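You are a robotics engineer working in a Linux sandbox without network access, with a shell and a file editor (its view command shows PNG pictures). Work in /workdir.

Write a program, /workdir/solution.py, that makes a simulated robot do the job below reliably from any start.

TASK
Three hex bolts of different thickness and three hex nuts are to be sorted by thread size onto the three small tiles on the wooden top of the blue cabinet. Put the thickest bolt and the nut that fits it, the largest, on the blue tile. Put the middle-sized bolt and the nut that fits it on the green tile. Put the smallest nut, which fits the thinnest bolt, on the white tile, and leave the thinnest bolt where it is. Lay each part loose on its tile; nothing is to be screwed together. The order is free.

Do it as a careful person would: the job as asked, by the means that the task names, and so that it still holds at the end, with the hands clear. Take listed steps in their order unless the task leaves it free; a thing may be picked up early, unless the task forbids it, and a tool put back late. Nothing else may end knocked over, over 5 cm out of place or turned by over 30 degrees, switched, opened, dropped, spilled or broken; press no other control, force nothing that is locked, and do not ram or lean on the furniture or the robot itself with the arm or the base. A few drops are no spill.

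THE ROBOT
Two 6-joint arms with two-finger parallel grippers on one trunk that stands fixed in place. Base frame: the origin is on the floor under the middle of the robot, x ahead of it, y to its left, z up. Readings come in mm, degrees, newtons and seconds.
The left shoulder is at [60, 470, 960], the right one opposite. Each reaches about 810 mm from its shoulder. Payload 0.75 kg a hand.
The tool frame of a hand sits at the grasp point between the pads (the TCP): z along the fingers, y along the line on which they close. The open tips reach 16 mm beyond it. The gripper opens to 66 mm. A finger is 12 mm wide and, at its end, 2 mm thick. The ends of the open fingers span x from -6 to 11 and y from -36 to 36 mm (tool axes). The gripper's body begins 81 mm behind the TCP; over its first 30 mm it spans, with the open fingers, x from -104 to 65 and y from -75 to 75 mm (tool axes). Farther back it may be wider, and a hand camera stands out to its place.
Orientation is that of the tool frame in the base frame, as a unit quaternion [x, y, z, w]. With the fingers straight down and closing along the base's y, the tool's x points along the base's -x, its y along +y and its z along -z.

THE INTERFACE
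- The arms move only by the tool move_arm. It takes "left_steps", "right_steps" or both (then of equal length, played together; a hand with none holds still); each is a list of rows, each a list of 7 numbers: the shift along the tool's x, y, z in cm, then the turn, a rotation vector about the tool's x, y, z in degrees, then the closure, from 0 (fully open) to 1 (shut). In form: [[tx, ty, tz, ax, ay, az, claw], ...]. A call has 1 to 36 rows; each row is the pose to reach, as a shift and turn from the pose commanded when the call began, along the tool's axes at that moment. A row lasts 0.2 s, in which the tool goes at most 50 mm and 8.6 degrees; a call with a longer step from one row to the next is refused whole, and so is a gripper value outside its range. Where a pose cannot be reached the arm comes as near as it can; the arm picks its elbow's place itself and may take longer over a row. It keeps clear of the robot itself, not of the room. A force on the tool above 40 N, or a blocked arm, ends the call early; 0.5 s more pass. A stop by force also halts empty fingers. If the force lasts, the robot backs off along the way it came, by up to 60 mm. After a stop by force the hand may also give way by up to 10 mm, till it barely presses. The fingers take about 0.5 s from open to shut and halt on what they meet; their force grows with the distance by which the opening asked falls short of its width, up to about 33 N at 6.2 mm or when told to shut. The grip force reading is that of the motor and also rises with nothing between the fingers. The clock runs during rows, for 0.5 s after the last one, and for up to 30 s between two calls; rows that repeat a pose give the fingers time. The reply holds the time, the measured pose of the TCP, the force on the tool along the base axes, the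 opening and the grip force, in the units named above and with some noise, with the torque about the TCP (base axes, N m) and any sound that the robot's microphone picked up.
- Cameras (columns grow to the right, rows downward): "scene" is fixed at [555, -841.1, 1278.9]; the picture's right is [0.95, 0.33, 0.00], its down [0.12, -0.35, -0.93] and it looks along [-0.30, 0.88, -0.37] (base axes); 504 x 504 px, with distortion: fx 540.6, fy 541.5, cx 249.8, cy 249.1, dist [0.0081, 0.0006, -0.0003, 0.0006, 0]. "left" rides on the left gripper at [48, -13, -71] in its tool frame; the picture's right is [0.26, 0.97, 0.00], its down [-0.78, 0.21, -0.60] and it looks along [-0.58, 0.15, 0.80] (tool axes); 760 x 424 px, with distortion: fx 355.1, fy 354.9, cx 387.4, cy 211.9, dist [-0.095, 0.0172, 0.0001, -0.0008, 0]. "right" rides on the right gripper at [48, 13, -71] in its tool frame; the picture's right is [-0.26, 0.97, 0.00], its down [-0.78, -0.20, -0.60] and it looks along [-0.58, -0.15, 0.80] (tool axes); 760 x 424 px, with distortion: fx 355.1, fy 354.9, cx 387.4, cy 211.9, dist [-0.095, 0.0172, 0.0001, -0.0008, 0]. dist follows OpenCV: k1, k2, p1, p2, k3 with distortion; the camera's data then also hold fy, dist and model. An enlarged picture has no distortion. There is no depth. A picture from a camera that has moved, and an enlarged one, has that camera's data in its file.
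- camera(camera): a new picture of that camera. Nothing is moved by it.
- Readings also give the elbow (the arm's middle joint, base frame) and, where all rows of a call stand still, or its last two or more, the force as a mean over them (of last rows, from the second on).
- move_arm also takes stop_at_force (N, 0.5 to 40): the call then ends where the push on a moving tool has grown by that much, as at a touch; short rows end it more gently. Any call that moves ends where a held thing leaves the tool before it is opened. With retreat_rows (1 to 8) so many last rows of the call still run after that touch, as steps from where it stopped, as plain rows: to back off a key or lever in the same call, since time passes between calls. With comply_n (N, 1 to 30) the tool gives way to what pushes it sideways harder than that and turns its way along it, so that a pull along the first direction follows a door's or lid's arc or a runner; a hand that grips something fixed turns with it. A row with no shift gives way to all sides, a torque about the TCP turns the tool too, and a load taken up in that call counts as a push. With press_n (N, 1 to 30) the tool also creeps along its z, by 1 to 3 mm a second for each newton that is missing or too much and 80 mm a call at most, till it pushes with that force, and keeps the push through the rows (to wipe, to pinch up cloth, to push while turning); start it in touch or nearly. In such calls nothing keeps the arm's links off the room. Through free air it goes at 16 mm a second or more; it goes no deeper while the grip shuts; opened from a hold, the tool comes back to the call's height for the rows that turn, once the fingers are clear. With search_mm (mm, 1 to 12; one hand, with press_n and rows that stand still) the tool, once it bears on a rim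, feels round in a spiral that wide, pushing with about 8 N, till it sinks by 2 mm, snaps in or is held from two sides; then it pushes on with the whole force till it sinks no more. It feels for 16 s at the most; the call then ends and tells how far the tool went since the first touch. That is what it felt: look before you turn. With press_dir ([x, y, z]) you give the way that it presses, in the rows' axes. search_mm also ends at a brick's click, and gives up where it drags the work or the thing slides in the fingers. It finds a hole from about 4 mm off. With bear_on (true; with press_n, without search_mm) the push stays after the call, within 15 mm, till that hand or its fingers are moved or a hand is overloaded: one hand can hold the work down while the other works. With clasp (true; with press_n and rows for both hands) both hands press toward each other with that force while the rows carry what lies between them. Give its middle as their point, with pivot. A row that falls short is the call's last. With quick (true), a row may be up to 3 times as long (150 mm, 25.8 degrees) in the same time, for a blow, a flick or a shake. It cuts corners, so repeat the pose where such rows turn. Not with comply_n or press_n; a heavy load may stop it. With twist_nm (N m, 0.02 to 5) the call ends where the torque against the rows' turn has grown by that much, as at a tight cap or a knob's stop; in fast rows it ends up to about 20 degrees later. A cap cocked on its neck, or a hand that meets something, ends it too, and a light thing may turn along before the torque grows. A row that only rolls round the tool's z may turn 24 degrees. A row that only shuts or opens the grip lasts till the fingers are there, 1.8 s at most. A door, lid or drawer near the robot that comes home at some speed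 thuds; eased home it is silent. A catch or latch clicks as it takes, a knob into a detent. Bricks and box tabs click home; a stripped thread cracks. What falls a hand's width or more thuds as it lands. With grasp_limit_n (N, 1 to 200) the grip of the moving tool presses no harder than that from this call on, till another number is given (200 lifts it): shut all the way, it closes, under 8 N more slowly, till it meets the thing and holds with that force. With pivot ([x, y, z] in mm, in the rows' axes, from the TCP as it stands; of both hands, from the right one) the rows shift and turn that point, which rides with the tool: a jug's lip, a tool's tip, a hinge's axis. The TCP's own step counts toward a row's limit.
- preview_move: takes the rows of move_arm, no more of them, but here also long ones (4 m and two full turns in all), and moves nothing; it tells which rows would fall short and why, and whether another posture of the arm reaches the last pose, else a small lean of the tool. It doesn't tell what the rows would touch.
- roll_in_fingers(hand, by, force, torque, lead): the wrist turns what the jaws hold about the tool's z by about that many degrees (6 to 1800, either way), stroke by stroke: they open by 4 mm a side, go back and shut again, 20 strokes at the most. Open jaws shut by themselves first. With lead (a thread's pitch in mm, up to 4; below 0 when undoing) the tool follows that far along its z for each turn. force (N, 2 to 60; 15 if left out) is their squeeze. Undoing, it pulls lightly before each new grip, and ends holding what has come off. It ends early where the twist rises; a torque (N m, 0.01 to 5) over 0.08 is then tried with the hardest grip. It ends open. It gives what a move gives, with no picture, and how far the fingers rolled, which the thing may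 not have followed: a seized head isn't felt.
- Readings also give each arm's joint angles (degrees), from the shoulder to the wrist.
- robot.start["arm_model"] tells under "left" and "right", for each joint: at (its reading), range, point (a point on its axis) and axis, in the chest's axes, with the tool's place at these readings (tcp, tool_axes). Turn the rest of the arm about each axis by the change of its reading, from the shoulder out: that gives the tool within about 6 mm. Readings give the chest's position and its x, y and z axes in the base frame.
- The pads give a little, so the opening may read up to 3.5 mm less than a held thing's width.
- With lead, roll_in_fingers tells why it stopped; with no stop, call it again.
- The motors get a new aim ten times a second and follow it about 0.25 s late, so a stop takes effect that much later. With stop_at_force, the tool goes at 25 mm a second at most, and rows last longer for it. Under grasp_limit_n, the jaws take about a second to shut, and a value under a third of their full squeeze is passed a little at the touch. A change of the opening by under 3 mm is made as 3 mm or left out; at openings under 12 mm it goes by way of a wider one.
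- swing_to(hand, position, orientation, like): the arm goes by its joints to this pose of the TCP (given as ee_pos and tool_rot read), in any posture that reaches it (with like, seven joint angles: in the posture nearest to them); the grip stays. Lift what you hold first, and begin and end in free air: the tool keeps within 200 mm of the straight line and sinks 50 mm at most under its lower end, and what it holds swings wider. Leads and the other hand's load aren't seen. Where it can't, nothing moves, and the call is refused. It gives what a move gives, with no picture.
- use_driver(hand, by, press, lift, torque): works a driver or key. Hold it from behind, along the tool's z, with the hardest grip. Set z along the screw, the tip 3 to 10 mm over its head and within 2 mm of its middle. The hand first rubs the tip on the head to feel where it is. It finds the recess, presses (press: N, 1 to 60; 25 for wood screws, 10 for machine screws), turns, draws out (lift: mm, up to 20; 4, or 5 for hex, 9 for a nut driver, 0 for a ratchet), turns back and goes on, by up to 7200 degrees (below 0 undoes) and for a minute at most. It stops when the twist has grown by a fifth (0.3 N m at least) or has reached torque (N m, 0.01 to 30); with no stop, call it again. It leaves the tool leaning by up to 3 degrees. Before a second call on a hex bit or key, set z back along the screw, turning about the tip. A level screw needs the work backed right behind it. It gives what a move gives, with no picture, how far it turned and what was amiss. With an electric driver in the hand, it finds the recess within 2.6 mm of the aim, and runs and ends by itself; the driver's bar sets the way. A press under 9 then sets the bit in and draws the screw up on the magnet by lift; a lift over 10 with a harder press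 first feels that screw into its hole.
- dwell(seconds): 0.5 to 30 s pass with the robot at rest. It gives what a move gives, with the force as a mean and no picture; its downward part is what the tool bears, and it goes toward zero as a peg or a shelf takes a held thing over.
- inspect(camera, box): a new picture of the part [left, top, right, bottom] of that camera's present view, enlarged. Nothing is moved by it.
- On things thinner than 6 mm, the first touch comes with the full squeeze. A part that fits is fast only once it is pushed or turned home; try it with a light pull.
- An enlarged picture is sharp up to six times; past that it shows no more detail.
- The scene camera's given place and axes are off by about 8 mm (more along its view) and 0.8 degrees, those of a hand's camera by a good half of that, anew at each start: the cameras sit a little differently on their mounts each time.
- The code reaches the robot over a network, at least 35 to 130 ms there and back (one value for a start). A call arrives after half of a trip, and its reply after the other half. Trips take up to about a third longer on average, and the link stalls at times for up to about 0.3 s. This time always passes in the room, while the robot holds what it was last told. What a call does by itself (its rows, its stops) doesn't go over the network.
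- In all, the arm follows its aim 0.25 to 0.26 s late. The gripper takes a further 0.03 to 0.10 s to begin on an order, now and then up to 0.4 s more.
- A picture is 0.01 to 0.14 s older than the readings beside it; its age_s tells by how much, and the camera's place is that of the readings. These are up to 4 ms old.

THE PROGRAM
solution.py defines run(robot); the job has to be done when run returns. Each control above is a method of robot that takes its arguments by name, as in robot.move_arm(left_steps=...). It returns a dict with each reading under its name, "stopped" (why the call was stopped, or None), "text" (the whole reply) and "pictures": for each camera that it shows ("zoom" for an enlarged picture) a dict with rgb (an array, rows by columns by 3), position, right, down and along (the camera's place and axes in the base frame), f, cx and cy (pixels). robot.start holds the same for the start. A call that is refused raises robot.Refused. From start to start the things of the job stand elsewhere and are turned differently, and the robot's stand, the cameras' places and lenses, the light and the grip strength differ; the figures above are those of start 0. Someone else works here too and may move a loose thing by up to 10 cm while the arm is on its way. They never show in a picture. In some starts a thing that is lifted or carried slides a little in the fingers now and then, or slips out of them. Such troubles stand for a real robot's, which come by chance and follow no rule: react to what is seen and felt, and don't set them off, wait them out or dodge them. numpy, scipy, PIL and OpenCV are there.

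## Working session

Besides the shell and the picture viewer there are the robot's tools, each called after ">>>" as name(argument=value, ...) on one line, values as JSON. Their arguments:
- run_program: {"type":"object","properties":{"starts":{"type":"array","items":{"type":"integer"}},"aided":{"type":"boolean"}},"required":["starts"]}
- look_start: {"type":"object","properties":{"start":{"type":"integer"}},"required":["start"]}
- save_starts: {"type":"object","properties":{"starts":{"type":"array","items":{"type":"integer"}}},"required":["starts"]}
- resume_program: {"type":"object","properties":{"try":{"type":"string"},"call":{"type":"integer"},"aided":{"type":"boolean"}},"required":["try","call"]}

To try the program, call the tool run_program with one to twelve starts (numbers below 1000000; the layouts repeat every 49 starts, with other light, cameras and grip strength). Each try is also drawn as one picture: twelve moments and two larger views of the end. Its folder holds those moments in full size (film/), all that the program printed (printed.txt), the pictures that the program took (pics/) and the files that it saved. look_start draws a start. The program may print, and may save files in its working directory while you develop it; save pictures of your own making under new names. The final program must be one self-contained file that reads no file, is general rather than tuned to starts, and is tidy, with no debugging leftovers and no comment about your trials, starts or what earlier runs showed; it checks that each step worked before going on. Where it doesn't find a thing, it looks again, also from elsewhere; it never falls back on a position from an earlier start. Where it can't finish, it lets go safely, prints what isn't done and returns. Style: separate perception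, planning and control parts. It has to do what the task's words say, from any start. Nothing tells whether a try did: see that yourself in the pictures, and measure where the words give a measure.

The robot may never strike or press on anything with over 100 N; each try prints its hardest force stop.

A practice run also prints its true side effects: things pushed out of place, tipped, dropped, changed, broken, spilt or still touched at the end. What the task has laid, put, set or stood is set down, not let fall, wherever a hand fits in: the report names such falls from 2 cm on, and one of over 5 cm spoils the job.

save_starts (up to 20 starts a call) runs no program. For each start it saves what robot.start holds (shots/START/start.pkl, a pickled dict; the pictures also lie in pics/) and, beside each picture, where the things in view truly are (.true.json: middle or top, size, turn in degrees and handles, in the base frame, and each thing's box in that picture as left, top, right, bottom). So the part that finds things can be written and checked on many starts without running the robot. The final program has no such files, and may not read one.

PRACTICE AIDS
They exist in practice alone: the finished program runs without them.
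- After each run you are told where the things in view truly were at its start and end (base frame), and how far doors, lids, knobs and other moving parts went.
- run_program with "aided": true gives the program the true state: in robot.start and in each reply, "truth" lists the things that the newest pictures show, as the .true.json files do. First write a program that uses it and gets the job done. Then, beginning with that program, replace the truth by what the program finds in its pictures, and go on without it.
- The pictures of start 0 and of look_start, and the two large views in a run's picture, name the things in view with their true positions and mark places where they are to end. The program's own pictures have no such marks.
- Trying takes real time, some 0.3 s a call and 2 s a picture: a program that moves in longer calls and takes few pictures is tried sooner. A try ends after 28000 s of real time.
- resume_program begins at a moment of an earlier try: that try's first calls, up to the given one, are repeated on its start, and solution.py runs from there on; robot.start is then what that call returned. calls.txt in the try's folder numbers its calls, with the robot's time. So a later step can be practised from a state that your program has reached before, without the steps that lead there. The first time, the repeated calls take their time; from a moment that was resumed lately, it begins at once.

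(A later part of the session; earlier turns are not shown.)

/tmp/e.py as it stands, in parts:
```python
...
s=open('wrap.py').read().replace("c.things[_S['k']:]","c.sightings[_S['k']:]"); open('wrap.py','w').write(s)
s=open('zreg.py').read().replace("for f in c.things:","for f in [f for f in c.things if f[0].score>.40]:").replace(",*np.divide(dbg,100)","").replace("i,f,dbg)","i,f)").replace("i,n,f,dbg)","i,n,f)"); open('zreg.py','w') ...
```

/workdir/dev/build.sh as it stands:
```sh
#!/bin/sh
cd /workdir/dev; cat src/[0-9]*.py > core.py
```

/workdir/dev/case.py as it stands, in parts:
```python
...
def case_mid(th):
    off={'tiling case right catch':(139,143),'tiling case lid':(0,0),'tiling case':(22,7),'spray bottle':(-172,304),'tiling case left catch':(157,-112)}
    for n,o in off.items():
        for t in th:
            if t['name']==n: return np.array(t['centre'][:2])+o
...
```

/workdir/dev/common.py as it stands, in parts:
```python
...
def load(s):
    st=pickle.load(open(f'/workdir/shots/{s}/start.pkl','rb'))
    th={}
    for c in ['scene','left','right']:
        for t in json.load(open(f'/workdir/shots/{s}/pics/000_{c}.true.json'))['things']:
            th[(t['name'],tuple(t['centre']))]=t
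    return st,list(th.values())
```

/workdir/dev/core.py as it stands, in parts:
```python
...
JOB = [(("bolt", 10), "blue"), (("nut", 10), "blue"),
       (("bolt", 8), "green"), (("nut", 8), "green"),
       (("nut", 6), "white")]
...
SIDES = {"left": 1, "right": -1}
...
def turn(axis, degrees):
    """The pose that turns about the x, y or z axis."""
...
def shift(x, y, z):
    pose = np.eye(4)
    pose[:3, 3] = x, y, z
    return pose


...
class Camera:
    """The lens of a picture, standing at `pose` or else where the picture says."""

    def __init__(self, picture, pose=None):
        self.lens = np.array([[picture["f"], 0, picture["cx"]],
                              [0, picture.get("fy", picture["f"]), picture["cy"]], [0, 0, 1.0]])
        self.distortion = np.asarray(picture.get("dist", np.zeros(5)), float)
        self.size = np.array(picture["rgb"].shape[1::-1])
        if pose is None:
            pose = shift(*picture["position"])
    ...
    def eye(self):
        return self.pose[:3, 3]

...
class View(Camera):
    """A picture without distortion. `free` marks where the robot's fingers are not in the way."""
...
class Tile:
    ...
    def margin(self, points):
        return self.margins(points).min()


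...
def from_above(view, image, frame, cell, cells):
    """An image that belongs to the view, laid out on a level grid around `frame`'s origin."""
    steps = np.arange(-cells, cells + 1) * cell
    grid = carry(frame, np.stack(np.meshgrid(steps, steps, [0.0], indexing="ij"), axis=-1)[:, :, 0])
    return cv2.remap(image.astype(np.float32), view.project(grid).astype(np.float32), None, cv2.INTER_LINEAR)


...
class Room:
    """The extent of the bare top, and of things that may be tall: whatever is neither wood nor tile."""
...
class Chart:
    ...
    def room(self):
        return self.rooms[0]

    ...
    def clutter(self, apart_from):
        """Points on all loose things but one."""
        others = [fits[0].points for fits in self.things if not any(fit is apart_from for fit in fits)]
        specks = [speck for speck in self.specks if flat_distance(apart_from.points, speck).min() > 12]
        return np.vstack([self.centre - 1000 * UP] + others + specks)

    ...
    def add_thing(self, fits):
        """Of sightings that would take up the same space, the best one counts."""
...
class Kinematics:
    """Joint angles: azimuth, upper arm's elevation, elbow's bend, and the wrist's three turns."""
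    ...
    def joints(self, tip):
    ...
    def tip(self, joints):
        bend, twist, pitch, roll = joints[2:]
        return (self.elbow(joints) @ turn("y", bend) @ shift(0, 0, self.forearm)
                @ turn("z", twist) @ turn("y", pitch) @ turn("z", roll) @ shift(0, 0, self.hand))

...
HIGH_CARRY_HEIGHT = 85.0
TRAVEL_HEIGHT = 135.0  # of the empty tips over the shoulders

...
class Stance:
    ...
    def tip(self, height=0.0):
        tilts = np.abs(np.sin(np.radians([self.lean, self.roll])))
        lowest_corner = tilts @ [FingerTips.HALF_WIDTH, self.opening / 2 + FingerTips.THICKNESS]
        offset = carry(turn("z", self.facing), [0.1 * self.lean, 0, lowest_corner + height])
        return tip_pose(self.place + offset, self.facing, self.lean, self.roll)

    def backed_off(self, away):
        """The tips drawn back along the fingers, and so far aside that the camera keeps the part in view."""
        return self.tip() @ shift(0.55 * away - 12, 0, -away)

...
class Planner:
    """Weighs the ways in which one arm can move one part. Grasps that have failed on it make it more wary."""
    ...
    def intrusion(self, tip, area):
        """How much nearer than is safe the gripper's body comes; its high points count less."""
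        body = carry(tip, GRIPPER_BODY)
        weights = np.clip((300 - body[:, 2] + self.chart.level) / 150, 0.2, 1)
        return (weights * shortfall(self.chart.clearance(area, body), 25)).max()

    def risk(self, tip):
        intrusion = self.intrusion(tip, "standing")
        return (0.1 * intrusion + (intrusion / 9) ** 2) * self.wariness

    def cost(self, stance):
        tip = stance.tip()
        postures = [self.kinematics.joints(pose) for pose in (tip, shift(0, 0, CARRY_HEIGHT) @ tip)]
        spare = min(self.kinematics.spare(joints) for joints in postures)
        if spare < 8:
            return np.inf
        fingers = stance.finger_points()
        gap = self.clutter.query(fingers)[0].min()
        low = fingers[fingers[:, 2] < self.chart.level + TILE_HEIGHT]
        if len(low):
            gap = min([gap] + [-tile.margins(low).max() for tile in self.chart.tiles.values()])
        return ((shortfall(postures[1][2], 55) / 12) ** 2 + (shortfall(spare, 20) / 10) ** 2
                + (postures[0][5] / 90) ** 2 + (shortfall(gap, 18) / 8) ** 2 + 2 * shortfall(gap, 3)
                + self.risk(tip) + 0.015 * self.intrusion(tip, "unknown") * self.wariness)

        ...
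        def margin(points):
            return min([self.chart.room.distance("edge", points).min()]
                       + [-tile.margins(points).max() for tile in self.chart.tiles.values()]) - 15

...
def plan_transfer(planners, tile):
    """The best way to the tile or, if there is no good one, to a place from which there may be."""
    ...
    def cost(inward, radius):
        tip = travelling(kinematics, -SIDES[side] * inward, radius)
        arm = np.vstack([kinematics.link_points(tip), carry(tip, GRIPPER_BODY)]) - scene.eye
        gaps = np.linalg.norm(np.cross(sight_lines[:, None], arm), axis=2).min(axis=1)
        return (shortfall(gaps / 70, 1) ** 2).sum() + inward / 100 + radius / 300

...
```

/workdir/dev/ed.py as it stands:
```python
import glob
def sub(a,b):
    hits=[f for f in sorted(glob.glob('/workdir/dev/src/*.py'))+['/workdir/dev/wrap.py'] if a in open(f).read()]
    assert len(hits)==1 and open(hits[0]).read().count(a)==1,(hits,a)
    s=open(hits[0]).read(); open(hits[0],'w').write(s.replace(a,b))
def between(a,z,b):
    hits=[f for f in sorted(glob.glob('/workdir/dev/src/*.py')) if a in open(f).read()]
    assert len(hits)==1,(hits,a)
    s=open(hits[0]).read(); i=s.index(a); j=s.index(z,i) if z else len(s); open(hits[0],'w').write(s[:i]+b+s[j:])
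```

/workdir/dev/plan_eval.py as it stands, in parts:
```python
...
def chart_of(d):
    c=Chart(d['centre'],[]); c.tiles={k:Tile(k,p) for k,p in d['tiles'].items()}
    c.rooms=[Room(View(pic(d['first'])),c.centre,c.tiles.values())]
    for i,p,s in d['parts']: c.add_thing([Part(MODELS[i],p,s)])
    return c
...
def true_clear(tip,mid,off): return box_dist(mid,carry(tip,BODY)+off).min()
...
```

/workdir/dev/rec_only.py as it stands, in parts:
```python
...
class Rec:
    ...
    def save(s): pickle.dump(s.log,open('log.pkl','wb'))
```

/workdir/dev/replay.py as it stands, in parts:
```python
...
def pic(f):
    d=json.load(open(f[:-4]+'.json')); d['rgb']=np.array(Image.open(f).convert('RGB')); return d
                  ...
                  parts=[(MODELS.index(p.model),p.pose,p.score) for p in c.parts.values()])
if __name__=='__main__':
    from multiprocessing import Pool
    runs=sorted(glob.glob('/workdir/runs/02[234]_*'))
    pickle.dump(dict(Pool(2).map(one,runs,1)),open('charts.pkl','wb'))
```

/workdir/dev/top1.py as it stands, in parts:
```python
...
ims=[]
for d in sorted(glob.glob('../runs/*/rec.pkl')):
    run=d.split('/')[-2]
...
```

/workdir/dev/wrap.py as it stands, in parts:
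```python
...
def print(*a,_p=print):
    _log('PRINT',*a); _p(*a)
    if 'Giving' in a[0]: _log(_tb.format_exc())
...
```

>>> run_program(starts=[32,277,9832,228,79,52], aided=true)

```text
start 32: the program ran to its end; ended at 448 s after 274 calls; force stops 0; side effects: none; picture: runs/027_start32/film.png
truly, at the start (base frame, mm): size ten hex bolt middle [309.0, 298.0, 896.0], turned 146.0 degrees; wall tile middle [438.0, 207.0, 892.0], turned 41.0 degrees; size ten hex nut middle [313.0, 135.0, 892.0], turned 151.0 degrees; size eight hex bolt middle [282.0, -25.0, 894.0], turned 173.0 degrees; wall tile middle [410.0, -100.0, 892.0], turned -22.0 degrees; size eight hex nut middle [263.0, -58.0, 891.0], turned 145.0 degrees; size six hex nut middle [269.0, 68.0, 891.0], turned 28.0 degrees; wall tile middle [401.0, 53.0, 892.0], turned -172.0 degrees; size six hex bolt middle [386.0, 51.0, 901.0], turned 98.0 degrees; tiling case right catch middle [295.0, 412.0, 986.0], turned to 0.0 degrees (shut 0.0, open 100.0); spray bottle trigger middle [606.0, 287.0, 1113.0], turned to -0.0 degrees (shut 0.0, open 20.0); top blue drawer middle [448.0, -27.0, 741.0], slid to 0.0 (shut 0.0, open 425.0); spray bottle middle [606.0, 251.0, 1023.0], turned -90.0 degrees; tiling case lid middle [434.0, 555.0, 1007.0], turned to -0.0 degrees (shut 0.0, open 100.0); tiling case middle [412.0, 548.0, 933.0], turned -86.0 degrees
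truly, at the end (base frame, mm): size ten hex bolt middle [423.0, 191.0, 904.0], turned -138.0 degrees; wall tile middle [438.0, 207.0, 892.0], turned 41.0 degrees; size ten hex nut middle [469.0, 238.0, 900.0], turned 151.0 degrees; size eight hex bolt middle [385.0, -89.0, 902.0], turned 170.0 degrees; wall tile middle [410.0, -100.0, 892.0], turned -22.0 degrees; size eight hex nut middle [438.0, -110.0, 899.0], turned 133.0 degrees; size six hex nut middle [430.0, 66.0, 899.0], turned 43.0 degrees; wall tile middle [401.0, 53.0, 892.0], turned -172.0 degrees; tiling case right catch middle [295.0, 412.0, 986.0], turned to 0.0 degrees (shut 0.0, open 100.0); tiling case lid middle [434.0, 555.0, 1007.0], turned to -0.0 degrees (shut 0.0, open 100.0); tiling case middle [412.0, 548.0, 933.0], turned -86.0 degrees
truly, parts that move: tiling case right catch turns from 0 (shut) to 100 (open) degrees: 0 at the start, 0 to 0 on the way, 0 at the end; spray bottle trigger turns from 0 (shut) to 20 (open) degrees: -0 at the start, -0 to -0 on the way, -0 at the end; top blue drawer slides from 0 (shut) to 425 (open) mm: 0 at the start, 0 to 0 on the way, 0 at the end; tiling case lid turns from 0 (shut) to 100 (open) degrees: -0 at the start, -0 to -0 on the way, -0 at the end; middle blue drawer slides from 0 (shut) to 425 (open) mm: 0 at the start, 0 to 0 on the way, 0 at the end

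start 277: the program ran to its end; ended at 393 s after 199 calls; force stops 0; side effects: none; picture: runs/027_start277/film.png
truly, at the start (base frame, mm): size ten hex bolt middle [309.0, 298.0, 896.0], turned 146.0 degrees; wall tile middle [438.0, 207.0, 892.0], turned 41.0 degrees; size ten hex nut middle [313.0, 135.0, 892.0], turned 151.0 degrees; size eight hex bolt middle [282.0, -25.0, 894.0], turned 173.0 degrees; wall tile middle [410.0, -100.0, 892.0], turned -22.0 degrees; size eight hex nut middle [263.0, -58.0, 891.0], turned 145.0 degrees; size six hex nut middle [269.0, 68.0, 891.0], turned 28.0 degrees; wall tile middle [401.0, 53.0, 892.0], turned -172.0 degrees; tiling case right catch middle [295.0, 412.0, 986.0], turned to 0.0 degrees (shut 0.0, open 100.0); size six hex bolt middle [386.0, 51.0, 901.0], turned 98.0 degrees; spray bottle middle [606.0, 250.0, 1023.0], turned -90.0 degrees; tiling case lid middle [434.0, 555.0, 1007.0], turned to -0.0 degrees (shut 0.0, open 100.0); tiling case middle [412.0, 548.0, 933.0], turned -86.0 degrees; top blue drawer middle [448.0, -27.0, 741.0], slid to 0.0 (shut 0.0, open 425.0); tiling case left catch middle [277.0, 667.0, 986.0], turned to 0.0 degrees (shut 0.0, open 100.0)
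truly, at the end (base frame, mm): size ten hex bolt middle [422.0, 189.0, 904.0], turned -138.0 degrees; wall tile middle [438.0, 207.0, 892.0], turned 41.0 degrees; size ten hex nut middle [467.0, 236.0, 900.0], turned 165.0 degrees; size eight hex bolt middle [399.0, -95.0, 902.0], turned 168.0 degrees; wall tile middle [410.0, -100.0, 892.0], turned -22.0 degrees; size eight hex nut middle [449.0, -115.0, 899.0], turned 117.0 degrees; size six hex nut middle [432.0, 57.0, 899.0], turned 42.0 degrees; wall tile middle [401.0, 53.0, 892.0], turned -172.0 degrees; tiling case left catch middle [277.0, 667.0, 986.0], turned to 0.0 degrees (shut 0.0, open 100.0); tiling case right catch middle [295.0, 412.0, 986.0], turned to 0.0 degrees (shut 0.0, open 100.0); tiling case lid middle [434.0, 555.0, 1007.0], turned to -0.0 degrees (shut 0.0, open 100.0); tiling case middle [412.0, 548.0, 933.0], turned -86.0 degrees
truly, parts that move: tiling case right catch turns from 0 (shut) to 100 (open) degrees: 0 at the start, 0 to 0 on the way, 0 at the end; tiling case lid turns from 0 (shut) to 100 (open) degrees: -0 at the start, -0 to -0 on the way, -0 at the end; top blue drawer slides from 0 (shut) to 425 (open) mm: 0 at the start, 0 to 0 on the way, 0 at the end; tiling case left catch turns from 0 (shut) to 100 (open) degrees: 0 at the start, 0 to 0 on the way, 0 at the end; middle blue drawer slides from 0 (shut) to 425 (open) mm: 0 at the start, 0 to 0 on the way, 0 at the end

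start 9832: the program ran to its end; ended at 434 s after 228 calls; force stops 1, the hardest at 42 N; side effects: none; picture: runs/027_start9832/film.png
truly, at the start (base frame, mm): size ten hex bolt middle [309.0, 298.0, 896.0], turned 146.0 degrees; wall tile middle [438.0, 207.0, 892.0], turned 41.0 degrees; size ten hex nut middle [313.0, 135.0, 892.0], turned 151.0 degrees; size eight hex bolt middle [282.0, -25.0, 894.0], turned 173.0 degrees; wall tile middle [410.0, -100.0, 892.0], turned -22.0 degrees; size eight hex nut middle [263.0, -58.0, 891.0], turned 145.0 degrees; size six hex nut middle [269.0, 68.0, 891.0], turned 28.0 degrees; wall tile middle [401.0, 53.0, 892.0], turned -172.0 degrees; tiling case right catch middle [295.0, 412.0, 986.0], turned to 0.0 degrees (shut 0.0, open 100.0); size six hex bolt middle [386.0, 51.0, 901.0], turned 98.0 degrees; spray bottle middle [606.0, 250.0, 1023.0], turned -90.0 degrees; tiling case lid middle [434.0, 555.0, 1007.0], turned to -0.0 degrees (shut 0.0, open 100.0); tiling case middle [412.0, 548.0, 933.0], turned -86.0 degrees; top blue drawer middle [448.0, -27.0, 741.0], slid to 0.0 (shut 0.0, open 425.0)
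truly, at the end (base frame, mm): size ten hex bolt middle [459.0, 230.0, 904.0], turned 77.0 degrees; wall tile middle [438.0, 207.0, 892.0], turned 41.0 degrees; size ten hex nut middle [414.0, 188.0, 900.0], turned 172.0 degrees; size eight hex bolt middle [386.0, -91.0, 902.0], turned 170.0 degrees; wall tile middle [410.0, -100.0, 892.0], turned -22.0 degrees; size eight hex nut middle [440.0, -111.0, 899.0], turned 120.0 degrees; size six hex nut middle [431.0, 65.0, 899.0], turned 43.0 degrees; wall tile middle [401.0, 53.0, 892.0], turned -172.0 degrees; tiling case right catch middle [328.0, 404.0, 986.0], turned to 0.0 degrees (shut 0.0, open 100.0); tiling case lid middle [455.0, 559.0, 1007.0], turned to -0.0 degrees (shut 0.0, open 100.0); tiling case middle [433.0, 550.0, 933.0], turned -81.0 degrees
truly, parts that move: tiling case right catch turns from 0 (shut) to 100 (open) degrees: 0 at the start, 0 to 0 on the way, 0 at the end; tiling case lid turns from 0 (shut) to 100 (open) degrees: -0 at the start, -0 to -0 on the way, -0 at the end; top blue drawer slides from 0 (shut) to 425 (open) mm: 0 at the start, 0 to 0 on the way, 0 at the end; middle blue drawer slides from 0 (shut) to 425 (open) mm: 0 at the start, 0 to 0 on the way, 0 at the end
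M10 bolt: the left arm stopped: stopped in row 4 (left hand): the force on the tool passed its limit at 42 N (the readings are from after the stop); the commanded pose is now the measured one; looking again.

start 228: the program ran to its end; ended at 460 s after 212 calls; force stops 0; side effects: none; picture: runs/027_start228/film.png
truly, at the start (base frame, mm): size ten hex bolt middle [309.0, 298.0, 896.0], turned 146.0 degrees; wall tile middle [438.0, 207.0, 892.0], turned 41.0 degrees; size ten hex nut middle [313.0, 135.0, 892.0], turned 151.0 degrees; size eight hex bolt middle [282.0, -25.0, 894.0], turned 173.0 degrees; wall tile middle [410.0, -100.0, 892.0], turned -22.0 degrees; size eight hex nut middle [263.0, -58.0, 891.0], turned 145.0 degrees; size six hex nut middle [269.0, 68.0, 891.0], turned 28.0 degrees; wall tile middle [401.0, 53.0, 892.0], turned -172.0 degrees; tiling case right catch middle [295.0, 412.0, 986.0], turned to 0.0 degrees (shut 0.0, open 100.0); size six hex bolt middle [386.0, 51.0, 901.0], turned 98.0 degrees; spray bottle trigger middle [606.0, 287.0, 1113.0], turned to -0.0 degrees (shut 0.0, open 20.0); spray bottle middle [606.0, 250.0, 1023.0], turned -90.0 degrees; tiling case lid middle [434.0, 555.0, 1007.0], turned to -0.0 degrees (shut 0.0, open 100.0); tiling case middle [412.0, 548.0, 933.0], turned -86.0 degrees; top blue drawer middle [448.0, -27.0, 741.0], slid to 0.0 (shut 0.0, open 425.0)
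truly, at the end (base frame, mm): size ten hex bolt middle [425.0, 189.0, 904.0], turned -137.0 degrees; wall tile middle [438.0, 207.0, 892.0], turned 41.0 degrees; size ten hex nut middle [471.0, 237.0, 900.0], turned 167.0 degrees; size eight hex bolt middle [387.0, -89.0, 902.0], turned 170.0 degrees; wall tile middle [410.0, -100.0, 892.0], turned -22.0 degrees; size eight hex nut middle [438.0, -111.0, 899.0], turned 148.0 degrees; size six hex nut middle [430.0, 67.0, 899.0], turned 43.0 degrees; wall tile middle [402.0, 54.0, 892.0], turned -172.0 degrees; tiling case right catch middle [295.0, 412.0, 986.0], turned to 0.0 degrees (shut 0.0, open 100.0); tiling case lid middle [434.0, 555.0, 1007.0], turned to -0.0 degrees (shut 0.0, open 100.0); tiling case middle [412.0, 548.0, 933.0], turned -86.0 degrees
truly, parts that move: tiling case right catch turns from 0 (shut) to 100 (open) degrees: 0 at the start, 0 to 0 on the way, 0 at the end; spray bottle trigger turns from 0 (shut) to 20 (open) degrees: -0 at the start, -0 to -0 on the way, -0 at the end; tiling case lid turns from 0 (shut) to 100 (open) degrees: -0 at the start, -0 to -0 on the way, -0 at the end; top blue drawer slides from 0 (shut) to 425 (open) mm: 0 at the start, 0 to 0 on the way, 0 at the end; middle blue drawer slides from 0 (shut) to 425 (open) mm: 0 at the start, 0 to 0 on the way, 0 at the end

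start 79: the program ran to its end; ended at 342 s after 194 calls; force stops 0; side effects: none; picture: runs/027_start79/film.png
truly, at the start (base frame, mm): size ten hex bolt middle [362.0, 288.0, 896.0], turned 49.0 degrees; wall tile middle [550.0, 196.0, 892.0], turned 39.0 degrees; size ten hex nut middle [412.0, 157.0, 892.0], turned 62.0 degrees; size eight hex bolt middle [312.0, 9.0, 894.0], turned -143.0 degrees; wall tile middle [430.0, -88.0, 892.0], turned 158.0 degrees; size eight hex nut middle [321.0, -43.0, 891.0], turned 60.0 degrees; size six hex nut middle [353.0, 41.0, 891.0], turned 118.0 degrees; wall tile middle [505.0, 45.0, 892.0], turned 167.0 degrees; tiling case right catch middle [377.0, 412.0, 986.0], turned to 0.0 degrees (shut 0.0, open 100.0); size six hex bolt middle [490.0, 48.0, 901.0], turned 77.0 degrees; top blue drawer middle [498.0, -27.0, 741.0], slid to 0.0 (shut 0.0, open 425.0); spray bottle trigger middle [688.0, 287.0, 1113.0], turned to -0.0 degrees (shut 0.0, open 20.0); tiling case lid middle [516.0, 555.0, 1007.0], turned to -0.0 degrees (shut 0.0, open 100.0); spray bottle middle [688.0, 250.0, 1023.0], turned -90.0 degrees
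truly, at the end (base frame, mm): size ten hex bolt middle [567.0, 209.0, 904.0], turned 21.0 degrees; wall tile middle [549.0, 195.0, 892.0], turned 39.0 degrees; size ten hex nut middle [515.0, 168.0, 900.0], turned 41.0 degrees; size eight hex bolt middle [450.0, -95.0, 902.0], turned -180.0 degrees; wall tile middle [430.0, -88.0, 892.0], turned 158.0 degrees; size eight hex nut middle [386.0, -71.0, 899.0], turned 98.0 degrees; size six hex nut middle [461.0, 54.0, 899.0], turned 134.0 degrees; wall tile middle [505.0, 45.0, 892.0], turned 167.0 degrees; tiling case right catch middle [377.0, 412.0, 986.0], turned to 0.0 degrees (shut 0.0, open 100.0); tiling case lid middle [516.0, 555.0, 1007.0], turned to -0.0 degrees (shut 0.0, open 100.0); tiling case middle [494.0, 548.0, 933.0], turned -86.0 degrees
truly, parts that move: tiling case right catch turns from 0 (shut) to 100 (open) degrees: 0 at the start, 0 to 0 on the way, 0 at the end; top blue drawer slides from 0 (shut) to 425 (open) mm: 0 at the start, 0 to 0 on the way, 0 at the end; spray bottle trigger turns from 0 (shut) to 20 (open) degrees: -0 at the start, -0 to -0 on the way, -0 at the end; tiling case lid turns from 0 (shut) to 100 (open) degrees: -0 at the start, -0 to -0 on the way, -0 at the end; tiling case left catch turns from 0 (shut) to 100 (open) degrees: 0 at the start, 0 to 0 on the way, 0 at the end; middle blue drawer slides from 0 (shut) to 425 (open) mm: 0 at the start, 0 to 0 on the way, 0 at the end

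start 52: the program ran to its end; ended at 365 s after 198 calls; force stops 0; side effects: none; picture: runs/027_start52/film.png
truly, at the start (base frame, mm): size ten hex bolt middle [412.0, 234.0, 896.0], turned 71.0 degrees; wall tile middle [557.0, 179.0, 892.0], turned 52.0 degrees; size ten hex nut middle [342.0, 125.0, 892.0], turned -170.0 degrees; size eight hex bolt middle [355.0, -62.0, 894.0], turned 29.0 degrees; wall tile middle [542.0, -172.0, 892.0], turned 173.0 degrees; size eight hex nut middle [494.0, -91.0, 891.0], turned -103.0 degrees; size six hex nut middle [410.0, 66.0, 891.0], turned -64.0 degrees; wall tile middle [536.0, 16.0, 892.0], turned 5.0 degrees; tiling case right catch middle [439.0, 362.0, 986.0], turned to 0.0 degrees (shut 0.0, open 100.0); size six hex bolt middle [551.0, 18.0, 901.0], turned -85.0 degrees; tiling case lid middle [578.0, 505.0, 1007.0], turned to -0.0 degrees (shut 0.0, open 100.0); tiling case middle [556.0, 498.0, 933.0], turned -86.0 degrees; top blue drawer middle [448.0, -77.0, 741.0], slid to 0.0 (shut 0.0, open 425.0); tiling case left catch middle [421.0, 617.0, 986.0], turned to 0.0 degrees (shut 0.0, open 100.0); spray bottle middle [750.0, 200.0, 1023.0], turned -90.0 degrees
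truly, at the end (base frame, mm): size ten hex bolt middle [527.0, 146.0, 904.0], turned -40.0 degrees; wall tile middle [557.0, 179.0, 892.0], turned 52.0 degrees; size ten hex nut middle [564.0, 186.0, 900.0], turned -94.0 degrees; size eight hex bolt middle [518.0, -171.0, 902.0], turned 7.0 degrees; wall tile middle [542.0, -172.0, 892.0], turned 173.0 degrees; size eight hex nut middle [574.0, -174.0, 899.0], turned -131.0 degrees; size six hex nut middle [486.0, 9.0, 899.0], turned -82.0 degrees; wall tile middle [536.0, 16.0, 892.0], turned 5.0 degrees; tiling case right catch middle [439.0, 362.0, 986.0], turned to 0.0 degrees (shut 0.0, open 100.0); tiling case lid middle [578.0, 505.0, 1007.0], turned to -0.0 degrees (shut 0.0, open 100.0); tiling case middle [556.0, 498.0, 933.0], turned -86.0 degrees
truly, parts that move: tiling case right catch turns from 0 (shut) to 100 (open) degrees: 0 at the start, 0 to 0 on the way, 0 at the end; tiling case lid turns from 0 (shut) to 100 (open) degrees: -0 at the start, -0 to -0 on the way, -0 at the end; top blue drawer slides from 0 (shut) to 425 (open) mm: 0 at the start, 0 to 0 on the way, 0 at the end; tiling case left catch turns from 0 (shut) to 100 (open) degrees: 0 at the start, 0 to 0 on the way, 0 at the end; middle blue drawer slides from 0 (shut) to 425 (open) mm: 0 at the start, 0 to 0 on the way, 0 at the end
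```

```bash
cd /workdir; grep -v "zoom" runs/027_start9832/trace.txt | awk '/PLAN b10/{p=1;n=0} p{print; n++} n>24{p=0}' | cut -c1-190; echo; grep -v "zoom" runs/027_start32/trace.txt | awk '/PLAN b10/{p=1;n=0} p{print; n++} n>36{p=0}' | cut -c1-170; grep -h "PLAN b10" runs/027_start{277,228,79,52}/trace.txt | cut -c1-190; ls runs/027_start9832/pics | grep scene | head -3
```

```text
 15   12.7 PLAN b10 left | pick [308.0 298.0 900.0] facing -33 lean 0 roll 0 open 30 cost 0.7 | drop [423.0 194.0 908.0] facing 38 lean 0 roll 0 open 24 cost 0.8 blue total 1.5
 16   38.6       mv l [ 297.5  270.7 1094.8] err [0.6 1.7 2.9] F [ -9.0   8.3 -10.5] w 66.0
 17   38.6 fingers 0.97 [-0.8 -1.6  0.2]
 18   41.2       mv l [274.6 319.7 994.7] err [-0.8  1.9  3.3] F [ 0.2 -2.1  9.2] w 65.8
 19   41.2 sight 6 b10 -> b10 0.68 d [  6.6  -1.6 -12.2] yaw -1 tilt [-1.8  0.3]
 20   44.6       mv l [300.0 303.3 939.7] err [-1.9 -1.2  3.3] F [-2.1 -2.1 11.6] w 41.4
 21   44.6 sight 7 b10 -> b10 0.68 d [-0.1 -0.5  1.4] yaw -0 tilt [-0.4  0.6]
 22   47.0 STOPPED stopped in row 4 (left hand): the force on the tool passed its limit at 42 N (the readings are from after the stop); the commanded pose is now the measured one | t: 47.0 /
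 22   47.0 PRINT M10 bolt: the left arm stopped: stopped in row 4 (left hand): the force on the tool passed its limit at 42 N (the readings are from after the stop); the commanded pose is no
 23   48.6    text stops so far: 1, the hardest at 42 N
 23   48.6       mv l [311.4 299.3 966.0] err [ 0.1 -0.8  3.1] F [-0.1 -1.5 -9.6] w 30.4
 24   52.8       mv l [ 244.4  574.2 1106.8] err [-0.2  3.0  0.6] F [ -7.4  -5.3 -11.0] w 30.4
 26   53.7 full 8 level 900 {'white': array([404.0,  55.0]), 'green': array([415.0, -97.0]), 'blue': array([440.0, 209.0])}
 31   53.7 CHART b6:0.65[389  55 908] b8:0.82[284 -24 900] b10:0.76[308 298 900] n6:0.83[272  68 900] n8:0.86[268 -58 900] n10:0.78[315 135 900] missing []
 31   53.7 PLAN n10 left | pick [315.0 135.0 900.0] facing -58 lean 0 roll 0 open 36 cost 0.0 | drop [415.0 186.0 908.0] facing -39 lean 0 roll 0 open 30 cost 0.0 blue total 0.0
 32   79.6       mv l [293.8 169.4 994.7] err [-3.4 -1.0 -1.1] F [ 1.2 -1.6  6.7] w 66.0
 33   79.6 sight 14 n10 -> n10 0.83 d [-7.6 -1.1 -9.7] yaw -1 tilt [0.5 0.1]
 34   82.2       mv l [309.8 143.8 939.7] err [-0.5 -1.3 -2.8] F [ 2.0 -1.5  6.8] w 48.0
 35   82.2 sight 15 n10 -> n10 0.72 d [ 0.7 -0.5  0.5] yaw 0 tilt [-1.1 -0.3]
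 36   84.5       mv l [315.0 135.2 915.7] err [-1.7  1.0 -5.7] F [-8.0 11.2  0.2] w 36.0
 37   84.5 sight 16 n10 -> n10 0.71 d [-0.3 -0.2  0.2] yaw -1 tilt [1.0 0.5]
 38   86.2       mv l [315.0 135.2 904.7] err [-0.3 -2.0 -1.6] F [ 1.1 -3.1  6.0] w 36.0
 39   87.5       mv l [315.0 135.2 902.7] err [ 0.1 -0.9  0.2] F [ 2.2 -4.0 -2.2] w 36.0
 40   88.7       mv l [315.0 135.2 900.7] err [ 1.0 -1.1  2.1] F [ 5.1 -8.7  2.6] w 36.0
 41   90.0       mv l [315.0 135.2 898.7] err [ 0.8 -0.1  0.7] F [ 2.5 -2.5  6.0] w 36.0
186  335.7 PLAN b10 left | pick [308.0 298.0 900.0] facing -33 lean -10 roll 25 open 30 cost 5.5 | drop [465.0 230.0 908.0] facing -106 lean -10 roll 0 open 24 cost 1.5 blue total 7.1
187  364.9       mv l [264.9 275.3 998.9] err [-1.0  0.3  0.7] F [ 1.3 -1.4  6.7] w 65.6
188  364.9 sight 61 b10 -> b10 0.75 d [ 7.6  1.3 -3.6] yaw -1 tilt [-0.4  0.8]
189  368.2       mv l [295.3 285.7 945.0] err [-1.6  1.3  0.7] F [ 0.5 -3.1  6.8] w 41.6
190  368.2 sight 62 b10 -> b10 0.77 d [-0.4 -0.7  0.4] yaw -0 tilt [0.1 0.7]
191  370.7       mv l [307.5 298.4 923.7] err [ 1.3 -0.4  0.6] F [ 0.7 -3.0  6.4] w 29.6
192  370.7 sight 63 b10 -> b10 0.75 d [ 0.0 -0.3 -0.3] yaw -0 tilt [-0.1  0.3]
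193  372.8       mv l [307.5 298.4 912.7] err [ 2.1 -1.5 -0.4] F [ 1.1 -2.4  6.9] w 29.6
194  374.1       mv l [307.5 298.4 910.7] err [ 0.9 -0.1 -0.1] F [ 10.3 -10.7  -1.9] w 29.6
195  375.3       mv l [307.5 298.4 908.7] err [ 0.3 -0.4  0.7] F [ 10.3 -10.2  -0.8] w 29.6
196  376.6       mv l [307.5 298.4 906.7] err [-0.2 -0.9  1.4] F [ 3.5 -5.8 12.6] w 29.1
197  377.6 touch [-0.2 -0.8  0.5] F [-0.4 -0.6  2.4] fric 10.0 origin [ 0.3 -2.9 10.0] tilt [1.5 1.2]
198  377.6 sight 64 b10 -> b10 0.78 d [ 0.1 -0.5  0.0] yaw -0 tilt [-0.0  0.0]
199  379.8 grip 15 w 15.3 tip [307.3 298.0 908.3] F [ 1.4 -1.5  0.3]
200  381.1       mv l [307.5 298.4 907.7] err [-0.1 -0.0 -1.4] F [-8.9  8.9 -0.7] w 15.3
201  382.5       mv l [307.5 298.4 905.7] err [ 0.4 -0.7 -0.3] F [-1.3  1.1  6.3] w 15.1
202  383.8       mv l [307.5 298.4 903.7] err [ 0.4 -0.8  1.6] F [ 1.2 -1.8 11.8] w 15.0
203  385.0       mv l [307.5 298.4 901.7] err [ 0.4 -0.8  3.4] F [-0.1 -6.9 17.8] w 14.5
204  386.1 touch [ 0.4 -0.8  0.8] F [-0.3 -0.3  2.5] fric 10.0 origin [ 0.3 -2.4 10.0] tilt [1.5 1.3]
205  387.7 grip 0 w 8.6 tip [308.0 297.6 905.4] F [ 1.3 -1.7  1.2]
206  389.4    TRUTH size ten hex bolt [309.0, 297.0, 896.0] -> [308.0, 298.0, 927.0] 148.0
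206  389.4       mv l [308.0 297.6 937.7] err [-0.5  1.3 -1.5] F [ -0.6   0.8 -10.3] w 8.6
207  393.2    TRUTH size ten hex bolt [308.0, 298.0, 927.0] -> [470.0, 233.0, 922.0] 76.0
207  393.2       mv l [465.1 231.4 935.5] err [-0.5  2.5 -4.5] F [-7.0  3.8  1.6] w 8.6
208  393.2 tile 65 blue (array([-8.6, -1.7,  0.0]), 0)

 17   12.6 PLAN b10 left | pick [321.0 310.0 882.0] facing -33 lean 0 roll 25 open 30 cost 5.0 | drop [433.0 205.0 890.0] facing 40 lean 0 roll 0 open 24 cost 0.7 blue to
 18   37.4       mv l [ 343.3  232.1 1095.0] err [-0.9  0.9  0.4] F [-11.2   9.8 -11.2] w 66.0
 19   37.4 fingers 0.99 [ 8.9  1.2 -4.2]
 20   40.5       mv l [265.0 298.0 975.4] err [-0.7 -1.3  1.0] F [-0.5 -2.0  7.0] w 66.0
 21   40.5 sight 8 b10 -> b10 0.72 d [ -6.0 -15.9   7.3] yaw -1 tilt [-1.3  1.5]
 22   43.2       mv l [302.9 301.4 925.5] err [-1.1 -0.1  0.8] F [-0.1 -2.3  6.9] w 42.0
 23   43.2 sight 9 b10 -> b10 0.83 d [-0.1 -0.6 -0.0] yaw -1 tilt [-0.3  0.2]
 24   45.6       mv l [320.6 309.7 905.3] err [ 0.7 -0.8 -0.7] F [ 0.2 -2.8  6.6] w 30.0
 25   45.6 sight 10 b10 -> b10 0.85 d [-0.2 -0.4  0.1] yaw -0 tilt [-0.2  0.0]
 26   47.4       mv l [320.6 309.7 894.3] err [0.5 0.2 0.2] F [ 2.1 -1.5  7.1] w 30.0
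 27   48.5       mv l [320.6 309.7 892.3] err [-0.3  0.2 -0.5] F [ 1.4 -0.6  6.6] w 30.0
 28   49.7       mv l [320.6 309.7 890.3] err [-0.3  0.2 -0.1] F [ 1.5 -1.5  7.2] w 30.0
 29   50.9       mv l [320.6 309.7 888.3] err [-0.2  0.1  1.6] F [ 0.9 -2.1 11.4] w 29.7
 30   51.8 touch [-0.1  0.3  0.7] F [-4.2  3.3 -2.0] fric 7.1 origin [12.5 10.6 -7.0] tilt [1.3 1.3]
 31   51.8 sight 11 b10 -> b10 0.80 d [ 0.3 -0.1 -0.6] yaw 0 tilt [ 0.1 -0.4]
 32   53.9 grip 15 w 15.0 tip [320.7 310.1 891.3] F [-2.0  2.3 -2.5]
 33   55.1       mv l [320.6 309.7 889.3] err [ 1.6 -1.6  1.3] F [-8.6 10.3 -1.9] w 15.0
 34   56.2       mv l [320.6 309.7 887.3] err [-0.3 -0.3  0.1] F [ 1.4 -4.4 10.9] w 14.5
 35   57.2 touch [-0.3 -0.3  1.4] F [ 1.4 -2.5  1.2] fric 7.1 origin [12.0 11.2 -6.3] tilt [1.1 1.3]
 36   58.8 grip 0 w 8.7 tip [320.4 309.5 887.7] F [ 1.8 -2.6  0.7]
 37   60.3    TRUTH size ten hex bolt [309.0, 297.0, 896.0] -> [308.0, 296.0, 928.0] 149.0
 37   60.3       mv l [320.4 309.5 920.1] err [-0.3 -0.5 -0.8] F [  0.4   0.9 -10.3] w 8.7
 38   64.1    TRUTH size ten hex bolt [308.0, 296.0, 928.0] -> [421.0, 191.0, 919.0] -138.0
 38   64.1       mv l [433.5 205.0 917.1] err [-2.7  2.4 -4.6] F [-5.5  3.6  2.1] w 8.7
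 39   64.1 tile 12 blue (array([-2.9,  3.4,  0.0]), -2)
 40   65.6    TRUTH size ten hex bolt [421.0, 191.0, 919.0] -> [420.0, 193.0, 907.0] -138.0
 40   65.6       mv l [430.1 209.0 900.1] err [ 0.2  0.2 -0.3] F [ 8.2 -7.4  3.4] w 8.7
 41   66.8       mv l [430.1 209.0 898.1] err [0.2 0.2 1.4] F [ 9.7 -5.8  5.3] w 8.7
 42   68.0       mv l [430.1 209.0 896.1] err [1.2 0.3 0.9] F [ 4.1 -1.5  8.8] w 8.7
 43   69.1       mv l [430.1 209.0 894.1] err [1.2 0.2 2.9] F [-1.5  3.9  8.1] w 8.7
 44   70.3       mv l [430.1 209.0 892.1] err [1.3 0.1 4.9] F [-1.0  2.8 12.1] w 8.7
 45   71.3 touch [0.9 0.6 7.0] F [-6.7  5.6 -4.0] fric 7.1 origin [12.0 11.2 -6.3] tilt [1.1 1.3]
 46   73.7    TRUTH size ten hex bolt [421.0, 194.0, 905.0] -> [423.0, 191.0, 904.0] -138.0
 46   73.7 grip 24 w 23.6 tip [431.0 209.6 897.1] F [ 1.8 -1.2  1.6]
 47   75.3       mv l [431.0 209.6 922.1] err [ 0.5  0.1 -0.3] F [-0.5  0.6 -9.2] w 23.6
 48   79.4       mv l [ 253.8  586.1 1088.7] err [-1.1 -0.9 -1.0] F [10.3  4.6  6.7] w 23.6
 50   80.2 full 13 level 882 {'green': array([421.0, -85.0]), 'white': array([412.0,  67.0]), 'blue': array([450.0, 220.0])}
 16   12.1 PLAN b10 left | pick [318.0 304.0 882.0] facing -34 lean 0 roll 30 open 30 cost 5.1 | drop [430.0 196.0 890.0] facing 38 lean 0 roll 0 open 24 cost 0.8 blue total 6.0
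 19   12.4 PLAN b10 left | pick [319.0 308.0 895.0] facing -33 lean 0 roll 30 open 30 cost 5.1 | drop [431.0 203.0 903.0] facing 39 lean 0 roll 0 open 24 cost 0.8 blue total 6.0
 15   12.3 PLAN b10 left | pick [381.0 303.0 895.0] facing 49 lean 30 roll 0 open 30 cost 4.3 | drop [585.0 224.0 903.0] facing 20 lean 30 roll 0 open 24 cost 0.8 blue total 6.2
 17   12.3 PLAN b10 left | pick [414.0 222.0 885.0] facing 71 lean 30 roll 0 open 30 cost 4.2 | drop [530.0 131.0 893.0] facing -36 lean 30 roll 0 open 24 cost 1.5 blue total 6.9
000_scene.json
000_scene.png
009_scene.json
```

```bash
cd /workdir/dev && cat > rooms.py <<'E'
"""First full scene view of each logged run -> Room, drawn with the true case."""
import sys,pickle,glob
from replay import *
def first_views():
    out={}
    for n,d in pickle.load(open('charts.pkl','rb')).items(): out[n]=(lambda f=d['first']:View(pic(f)),d['centre'],d['tiles'])
    for run in sorted(glob.glob('/workdir/runs/02[1-9]_*')+glob.glob('/workdir/runs/03*')):
        n=int(run.split('start')[1])
        if n in out or not os.path.exists(run+'/rec.pkl'): continue
        r=next((r for r in pickle.load(open(run+'/rec.pkl','rb')) if r['kind']=='full'),None)
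        f=sorted(glob.glob(run+'/pics/*_scene.png'))[1]
        if r: out[n]=(lambda f=f:View(pic(f)),r['centre'],r['tiles'])
    return out
def draw(n,mk,centre,tiles):
    v=mk(); T=[Tile(k,p) for k,p in tiles.items()]; room=Room(v,centre,T)
    im=np.clip(from_above(v,v.rgb,shift(*centre),Room.CELL,Room.CELLS),0,255).astype(np.uint8).copy()
    for name,col in (('unknown',(255,255,0)),('standing',(255,0,0))):
        m=room.distances[name]<0; im[m]=(0.6*im[m]+0.4*np.array(col)).astype(np.uint8)
    mid=case_mid(load(n%49)[1])
    cs=np.array([mid+a*200*U+b*147*V for a,b in ((1,1),(1,-1),(-1,-1),(-1,1))])
    px=((cs-centre[:2])/Room.CELL+Room.CELLS)[:,::-1].round().astype(np.int32)
    cv2.polylines(im,[px],True,(0,255,255),1)
    im=im[70:230,50:290][::-1,::-1].copy(); cv2.putText(im,f'{n} {v.eye.round(-1).astype(int)}',(2,12),0,0.38,(255,255,255),1)
    return im
if __name__=='__main__':
    F=first_views(); keys=[int(a) for a in sys.argv[1:]] or sorted(F)
    ims=[draw(n,*F[n]) for n in keys]; ims+=[0*ims[0]]*(-len(ims)%7)
    Image.fromarray(np.vstack([np.hstack(ims[i:i+7]) for i in range(0,len(ims),7)])).save('v/rooms.png')
E
python3 rooms.py
```

```text
(no output)
```

View /workdir/dev/v/rooms.png

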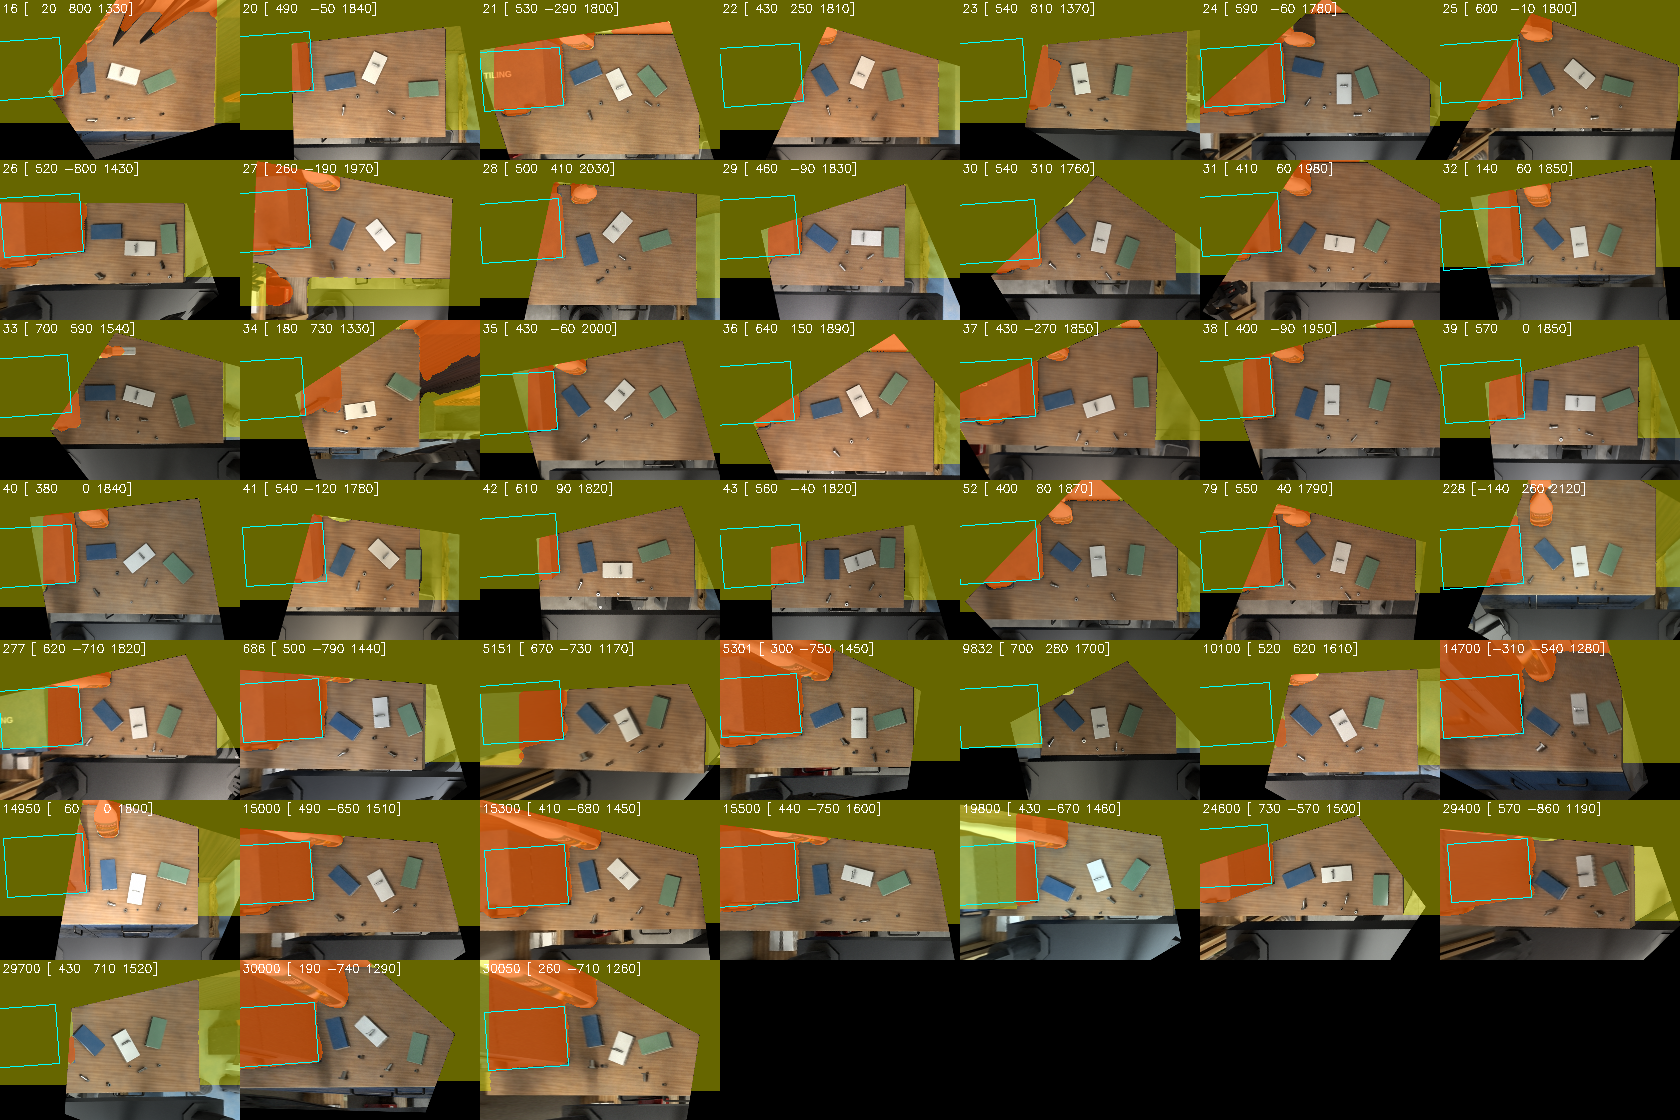

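```bash
cd /workdir/dev && PYTHONPATH=. python3 - <<'E'
from ed import *
between("    def risk(self, tip):","    def cost(",'''    def risk(self, tip):
        """What it costs to come near tall things; unknown ground is avoided only at a moderate price."""
        depths = np.array([self.intrusion(tip, "standing"), self.intrusion(tip, "unknown")])
        return self.wariness * (np.minimum(0.08 * depths + (depths / 9) ** 2, RISK_LIMITS) + 0.015 * depths).max()

''')
sub(''' + self.risk(tip) + 0.015 * self.intrusion(tip, "unknown") * self.wariness)''',''' + self.risk(tip))''')
sub("TRAVEL_HEIGHT = 135.0","RISK_LIMITS = [np.inf, 3.0]\nTRAVEL_HEIGHT = 135.0")
E
./build.sh; cat > plan_eval2.py <<'E'
from plan_eval import *
import core
def plans(n,d,cap,blind):
    core.RISK_LIMITS[1]=cap
    st,th=load(n); c=chart_of(d); mid=case_mid(th+load(n%49)[1]); out={}
    if blind: c.room.distances['standing']=c.room.distances['standing']*0+1e3
    tb=[t['centre'] for t in th+load(n%49)[1] if t['name']=='size ten hex nut']
    off=tb[0]-c.parts['nut',10].middle
    for name,col in JOB[:2] if blind else JOB:
        if name not in c.parts or col not in c.tiles: continue
        pl={s:Planner(s,Kinematics(st,s),c,c.parts[name],[]) for s in SIDES}
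        t=plan_transfer(pl.values(),c.tiles[col]); p=pl[t.side]
        moved=replace(t.part,pose=shift(*t.drop.place)@turn('z',t.drop.facing))
        out[name]=dict(side=t.side[0],pl=t.pick.lean,pr=t.pick.roll,dl=t.drop.lean,margin=round(c.tiles[col].margin(moved.points)),gap=round(min(99,p.clutter.query(moved.points)[0].min())),
            spare=round(min(p.kinematics.spare(p.kinematics.joints(s.tip())) for s in (t.pick,t.drop))),tp=round(min(99,true_clear(t.pick.tip(),mid,off),true_clear(t.pick.backed_off(65),mid,off))),td=round(min(99,true_clear(t.drop.tip(),mid,off))))
        c.sightings=[s for s in c.sightings if s[0] is not t.part]; c.add_thing([moved])
    return out
def one(item):
    n,d=item
    return n,{(cap,b):plans(n,d,cap,b) for cap in (0,3) for b in (0,1)}
if __name__=='__main__':
    from multiprocessing import Pool
    R=dict(Pool(2).map(one,sorted(pickle.load(open('charts.pkl','rb')).items()),1))
    f=lambda o:' '.join(f'{k}{v}' for k,v in o.items())
    for n,r in R.items():
        for name,a in r[0,0].items():
            b=r[3,0][name]
            if b['margin']<min(a['margin']-3,20) or b['gap']<min(a['gap']-3,24) or abs(b['pr'])>abs(a['pr']) or abs(b['pl'])>max(abs(a['pl']),20) or abs(b['pl']-b['dl'])>max(10,abs(a['pl']-a['dl'])): print(n,name,f(a),'=>',f(b))
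    print('blind')
    for n,r in R.items():
        for name,a in r[0,1].items():
            b=r[3,1][name]
            if min(a['tp'],a['td'],b['tp'],b['td'])<10: print(n,name,a['tp'],a['td'],'=>',b['tp'],b['td'])
E
time python3 plan_eval2.py
```

```text
27 ('bolt', 10) sidel pl-10 pr0 dl-10 margin28 gap99 spare43 tp42 td82 => sidel pl-20 pr5 dl-10 margin28 gap99 spare46 tp43 td82
27 ('nut', 10) sidel pl-10 pr0 dl-10 margin22 gap34 spare35 tp99 td99 => sidel pl-30 pr0 dl-10 margin22 gap34 spare35 tp99 td99
27 ('bolt', 8) sidel pl10 pr0 dl10 margin25 gap79 spare32 tp99 td99 => sidel pl10 pr-20 dl10 margin25 gap79 spare32 tp99 td99
34 ('nut', 8) sider pl10 pr0 dl20 margin31 gap26 spare28 tp99 td99 => sider pl10 pr0 dl20 margin22 gap15 spare25 tp99 td99
36 ('nut', 8) sider pl20 pr0 dl40 margin22 gap33 spare19 tp99 td99 => sider pl10 pr0 dl40 margin22 gap33 spare19 tp99 td99
37 ('bolt', 8) sider pl0 pr0 dl0 margin29 gap99 spare31 tp99 td99 => sider pl-10 pr0 dl-10 margin15 gap99 spare31 tp99 td99
41 ('nut', 8) sider pl0 pr0 dl0 margin22 gap28 spare47 tp99 td99 => sider pl-30 pr0 dl-10 margin22 gap28 spare34 tp99 td99
14700 ('bolt', 8) sider pl0 pr0 dl0 margin27 gap99 spare38 tp99 td99 => sider pl-10 pr0 dl-10 margin16 gap83 spare29 tp99 td99
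14700 ('nut', 8) sider pl0 pr0 dl0 margin22 gap40 spare43 tp99 td99 => sider pl-30 pr0 dl-10 margin22 gap39 spare39 tp99 td99
blind
21 ('bolt', 10) 70 -25 => 91 34
21 ('nut', 10) 48 31 => 48 -13
22 ('nut', 10) 99 -10 => 84 31
30 ('bolt', 10) -16 99 => 23 92
31 ('nut', 10) 99 3 => 99 30
32 ('bolt', 10) -29 51 => 8 51
35 ('nut', 10) 99 3 => 99 32
37 ('nut', 10) 99 3 => 99 79
39 ('bolt', 10) 25 1 => 25 1
39 ('nut', 10) 97 -4 => 97 18
40 ('bolt', 10) 7 42 => 38 50
41 ('bolt', 10) 99 -3 => 99 34
14950 ('bolt', 10) 9 28 => 34 28
real	3m49.429s
user	7m24.628s
sys	0m0.402s
```

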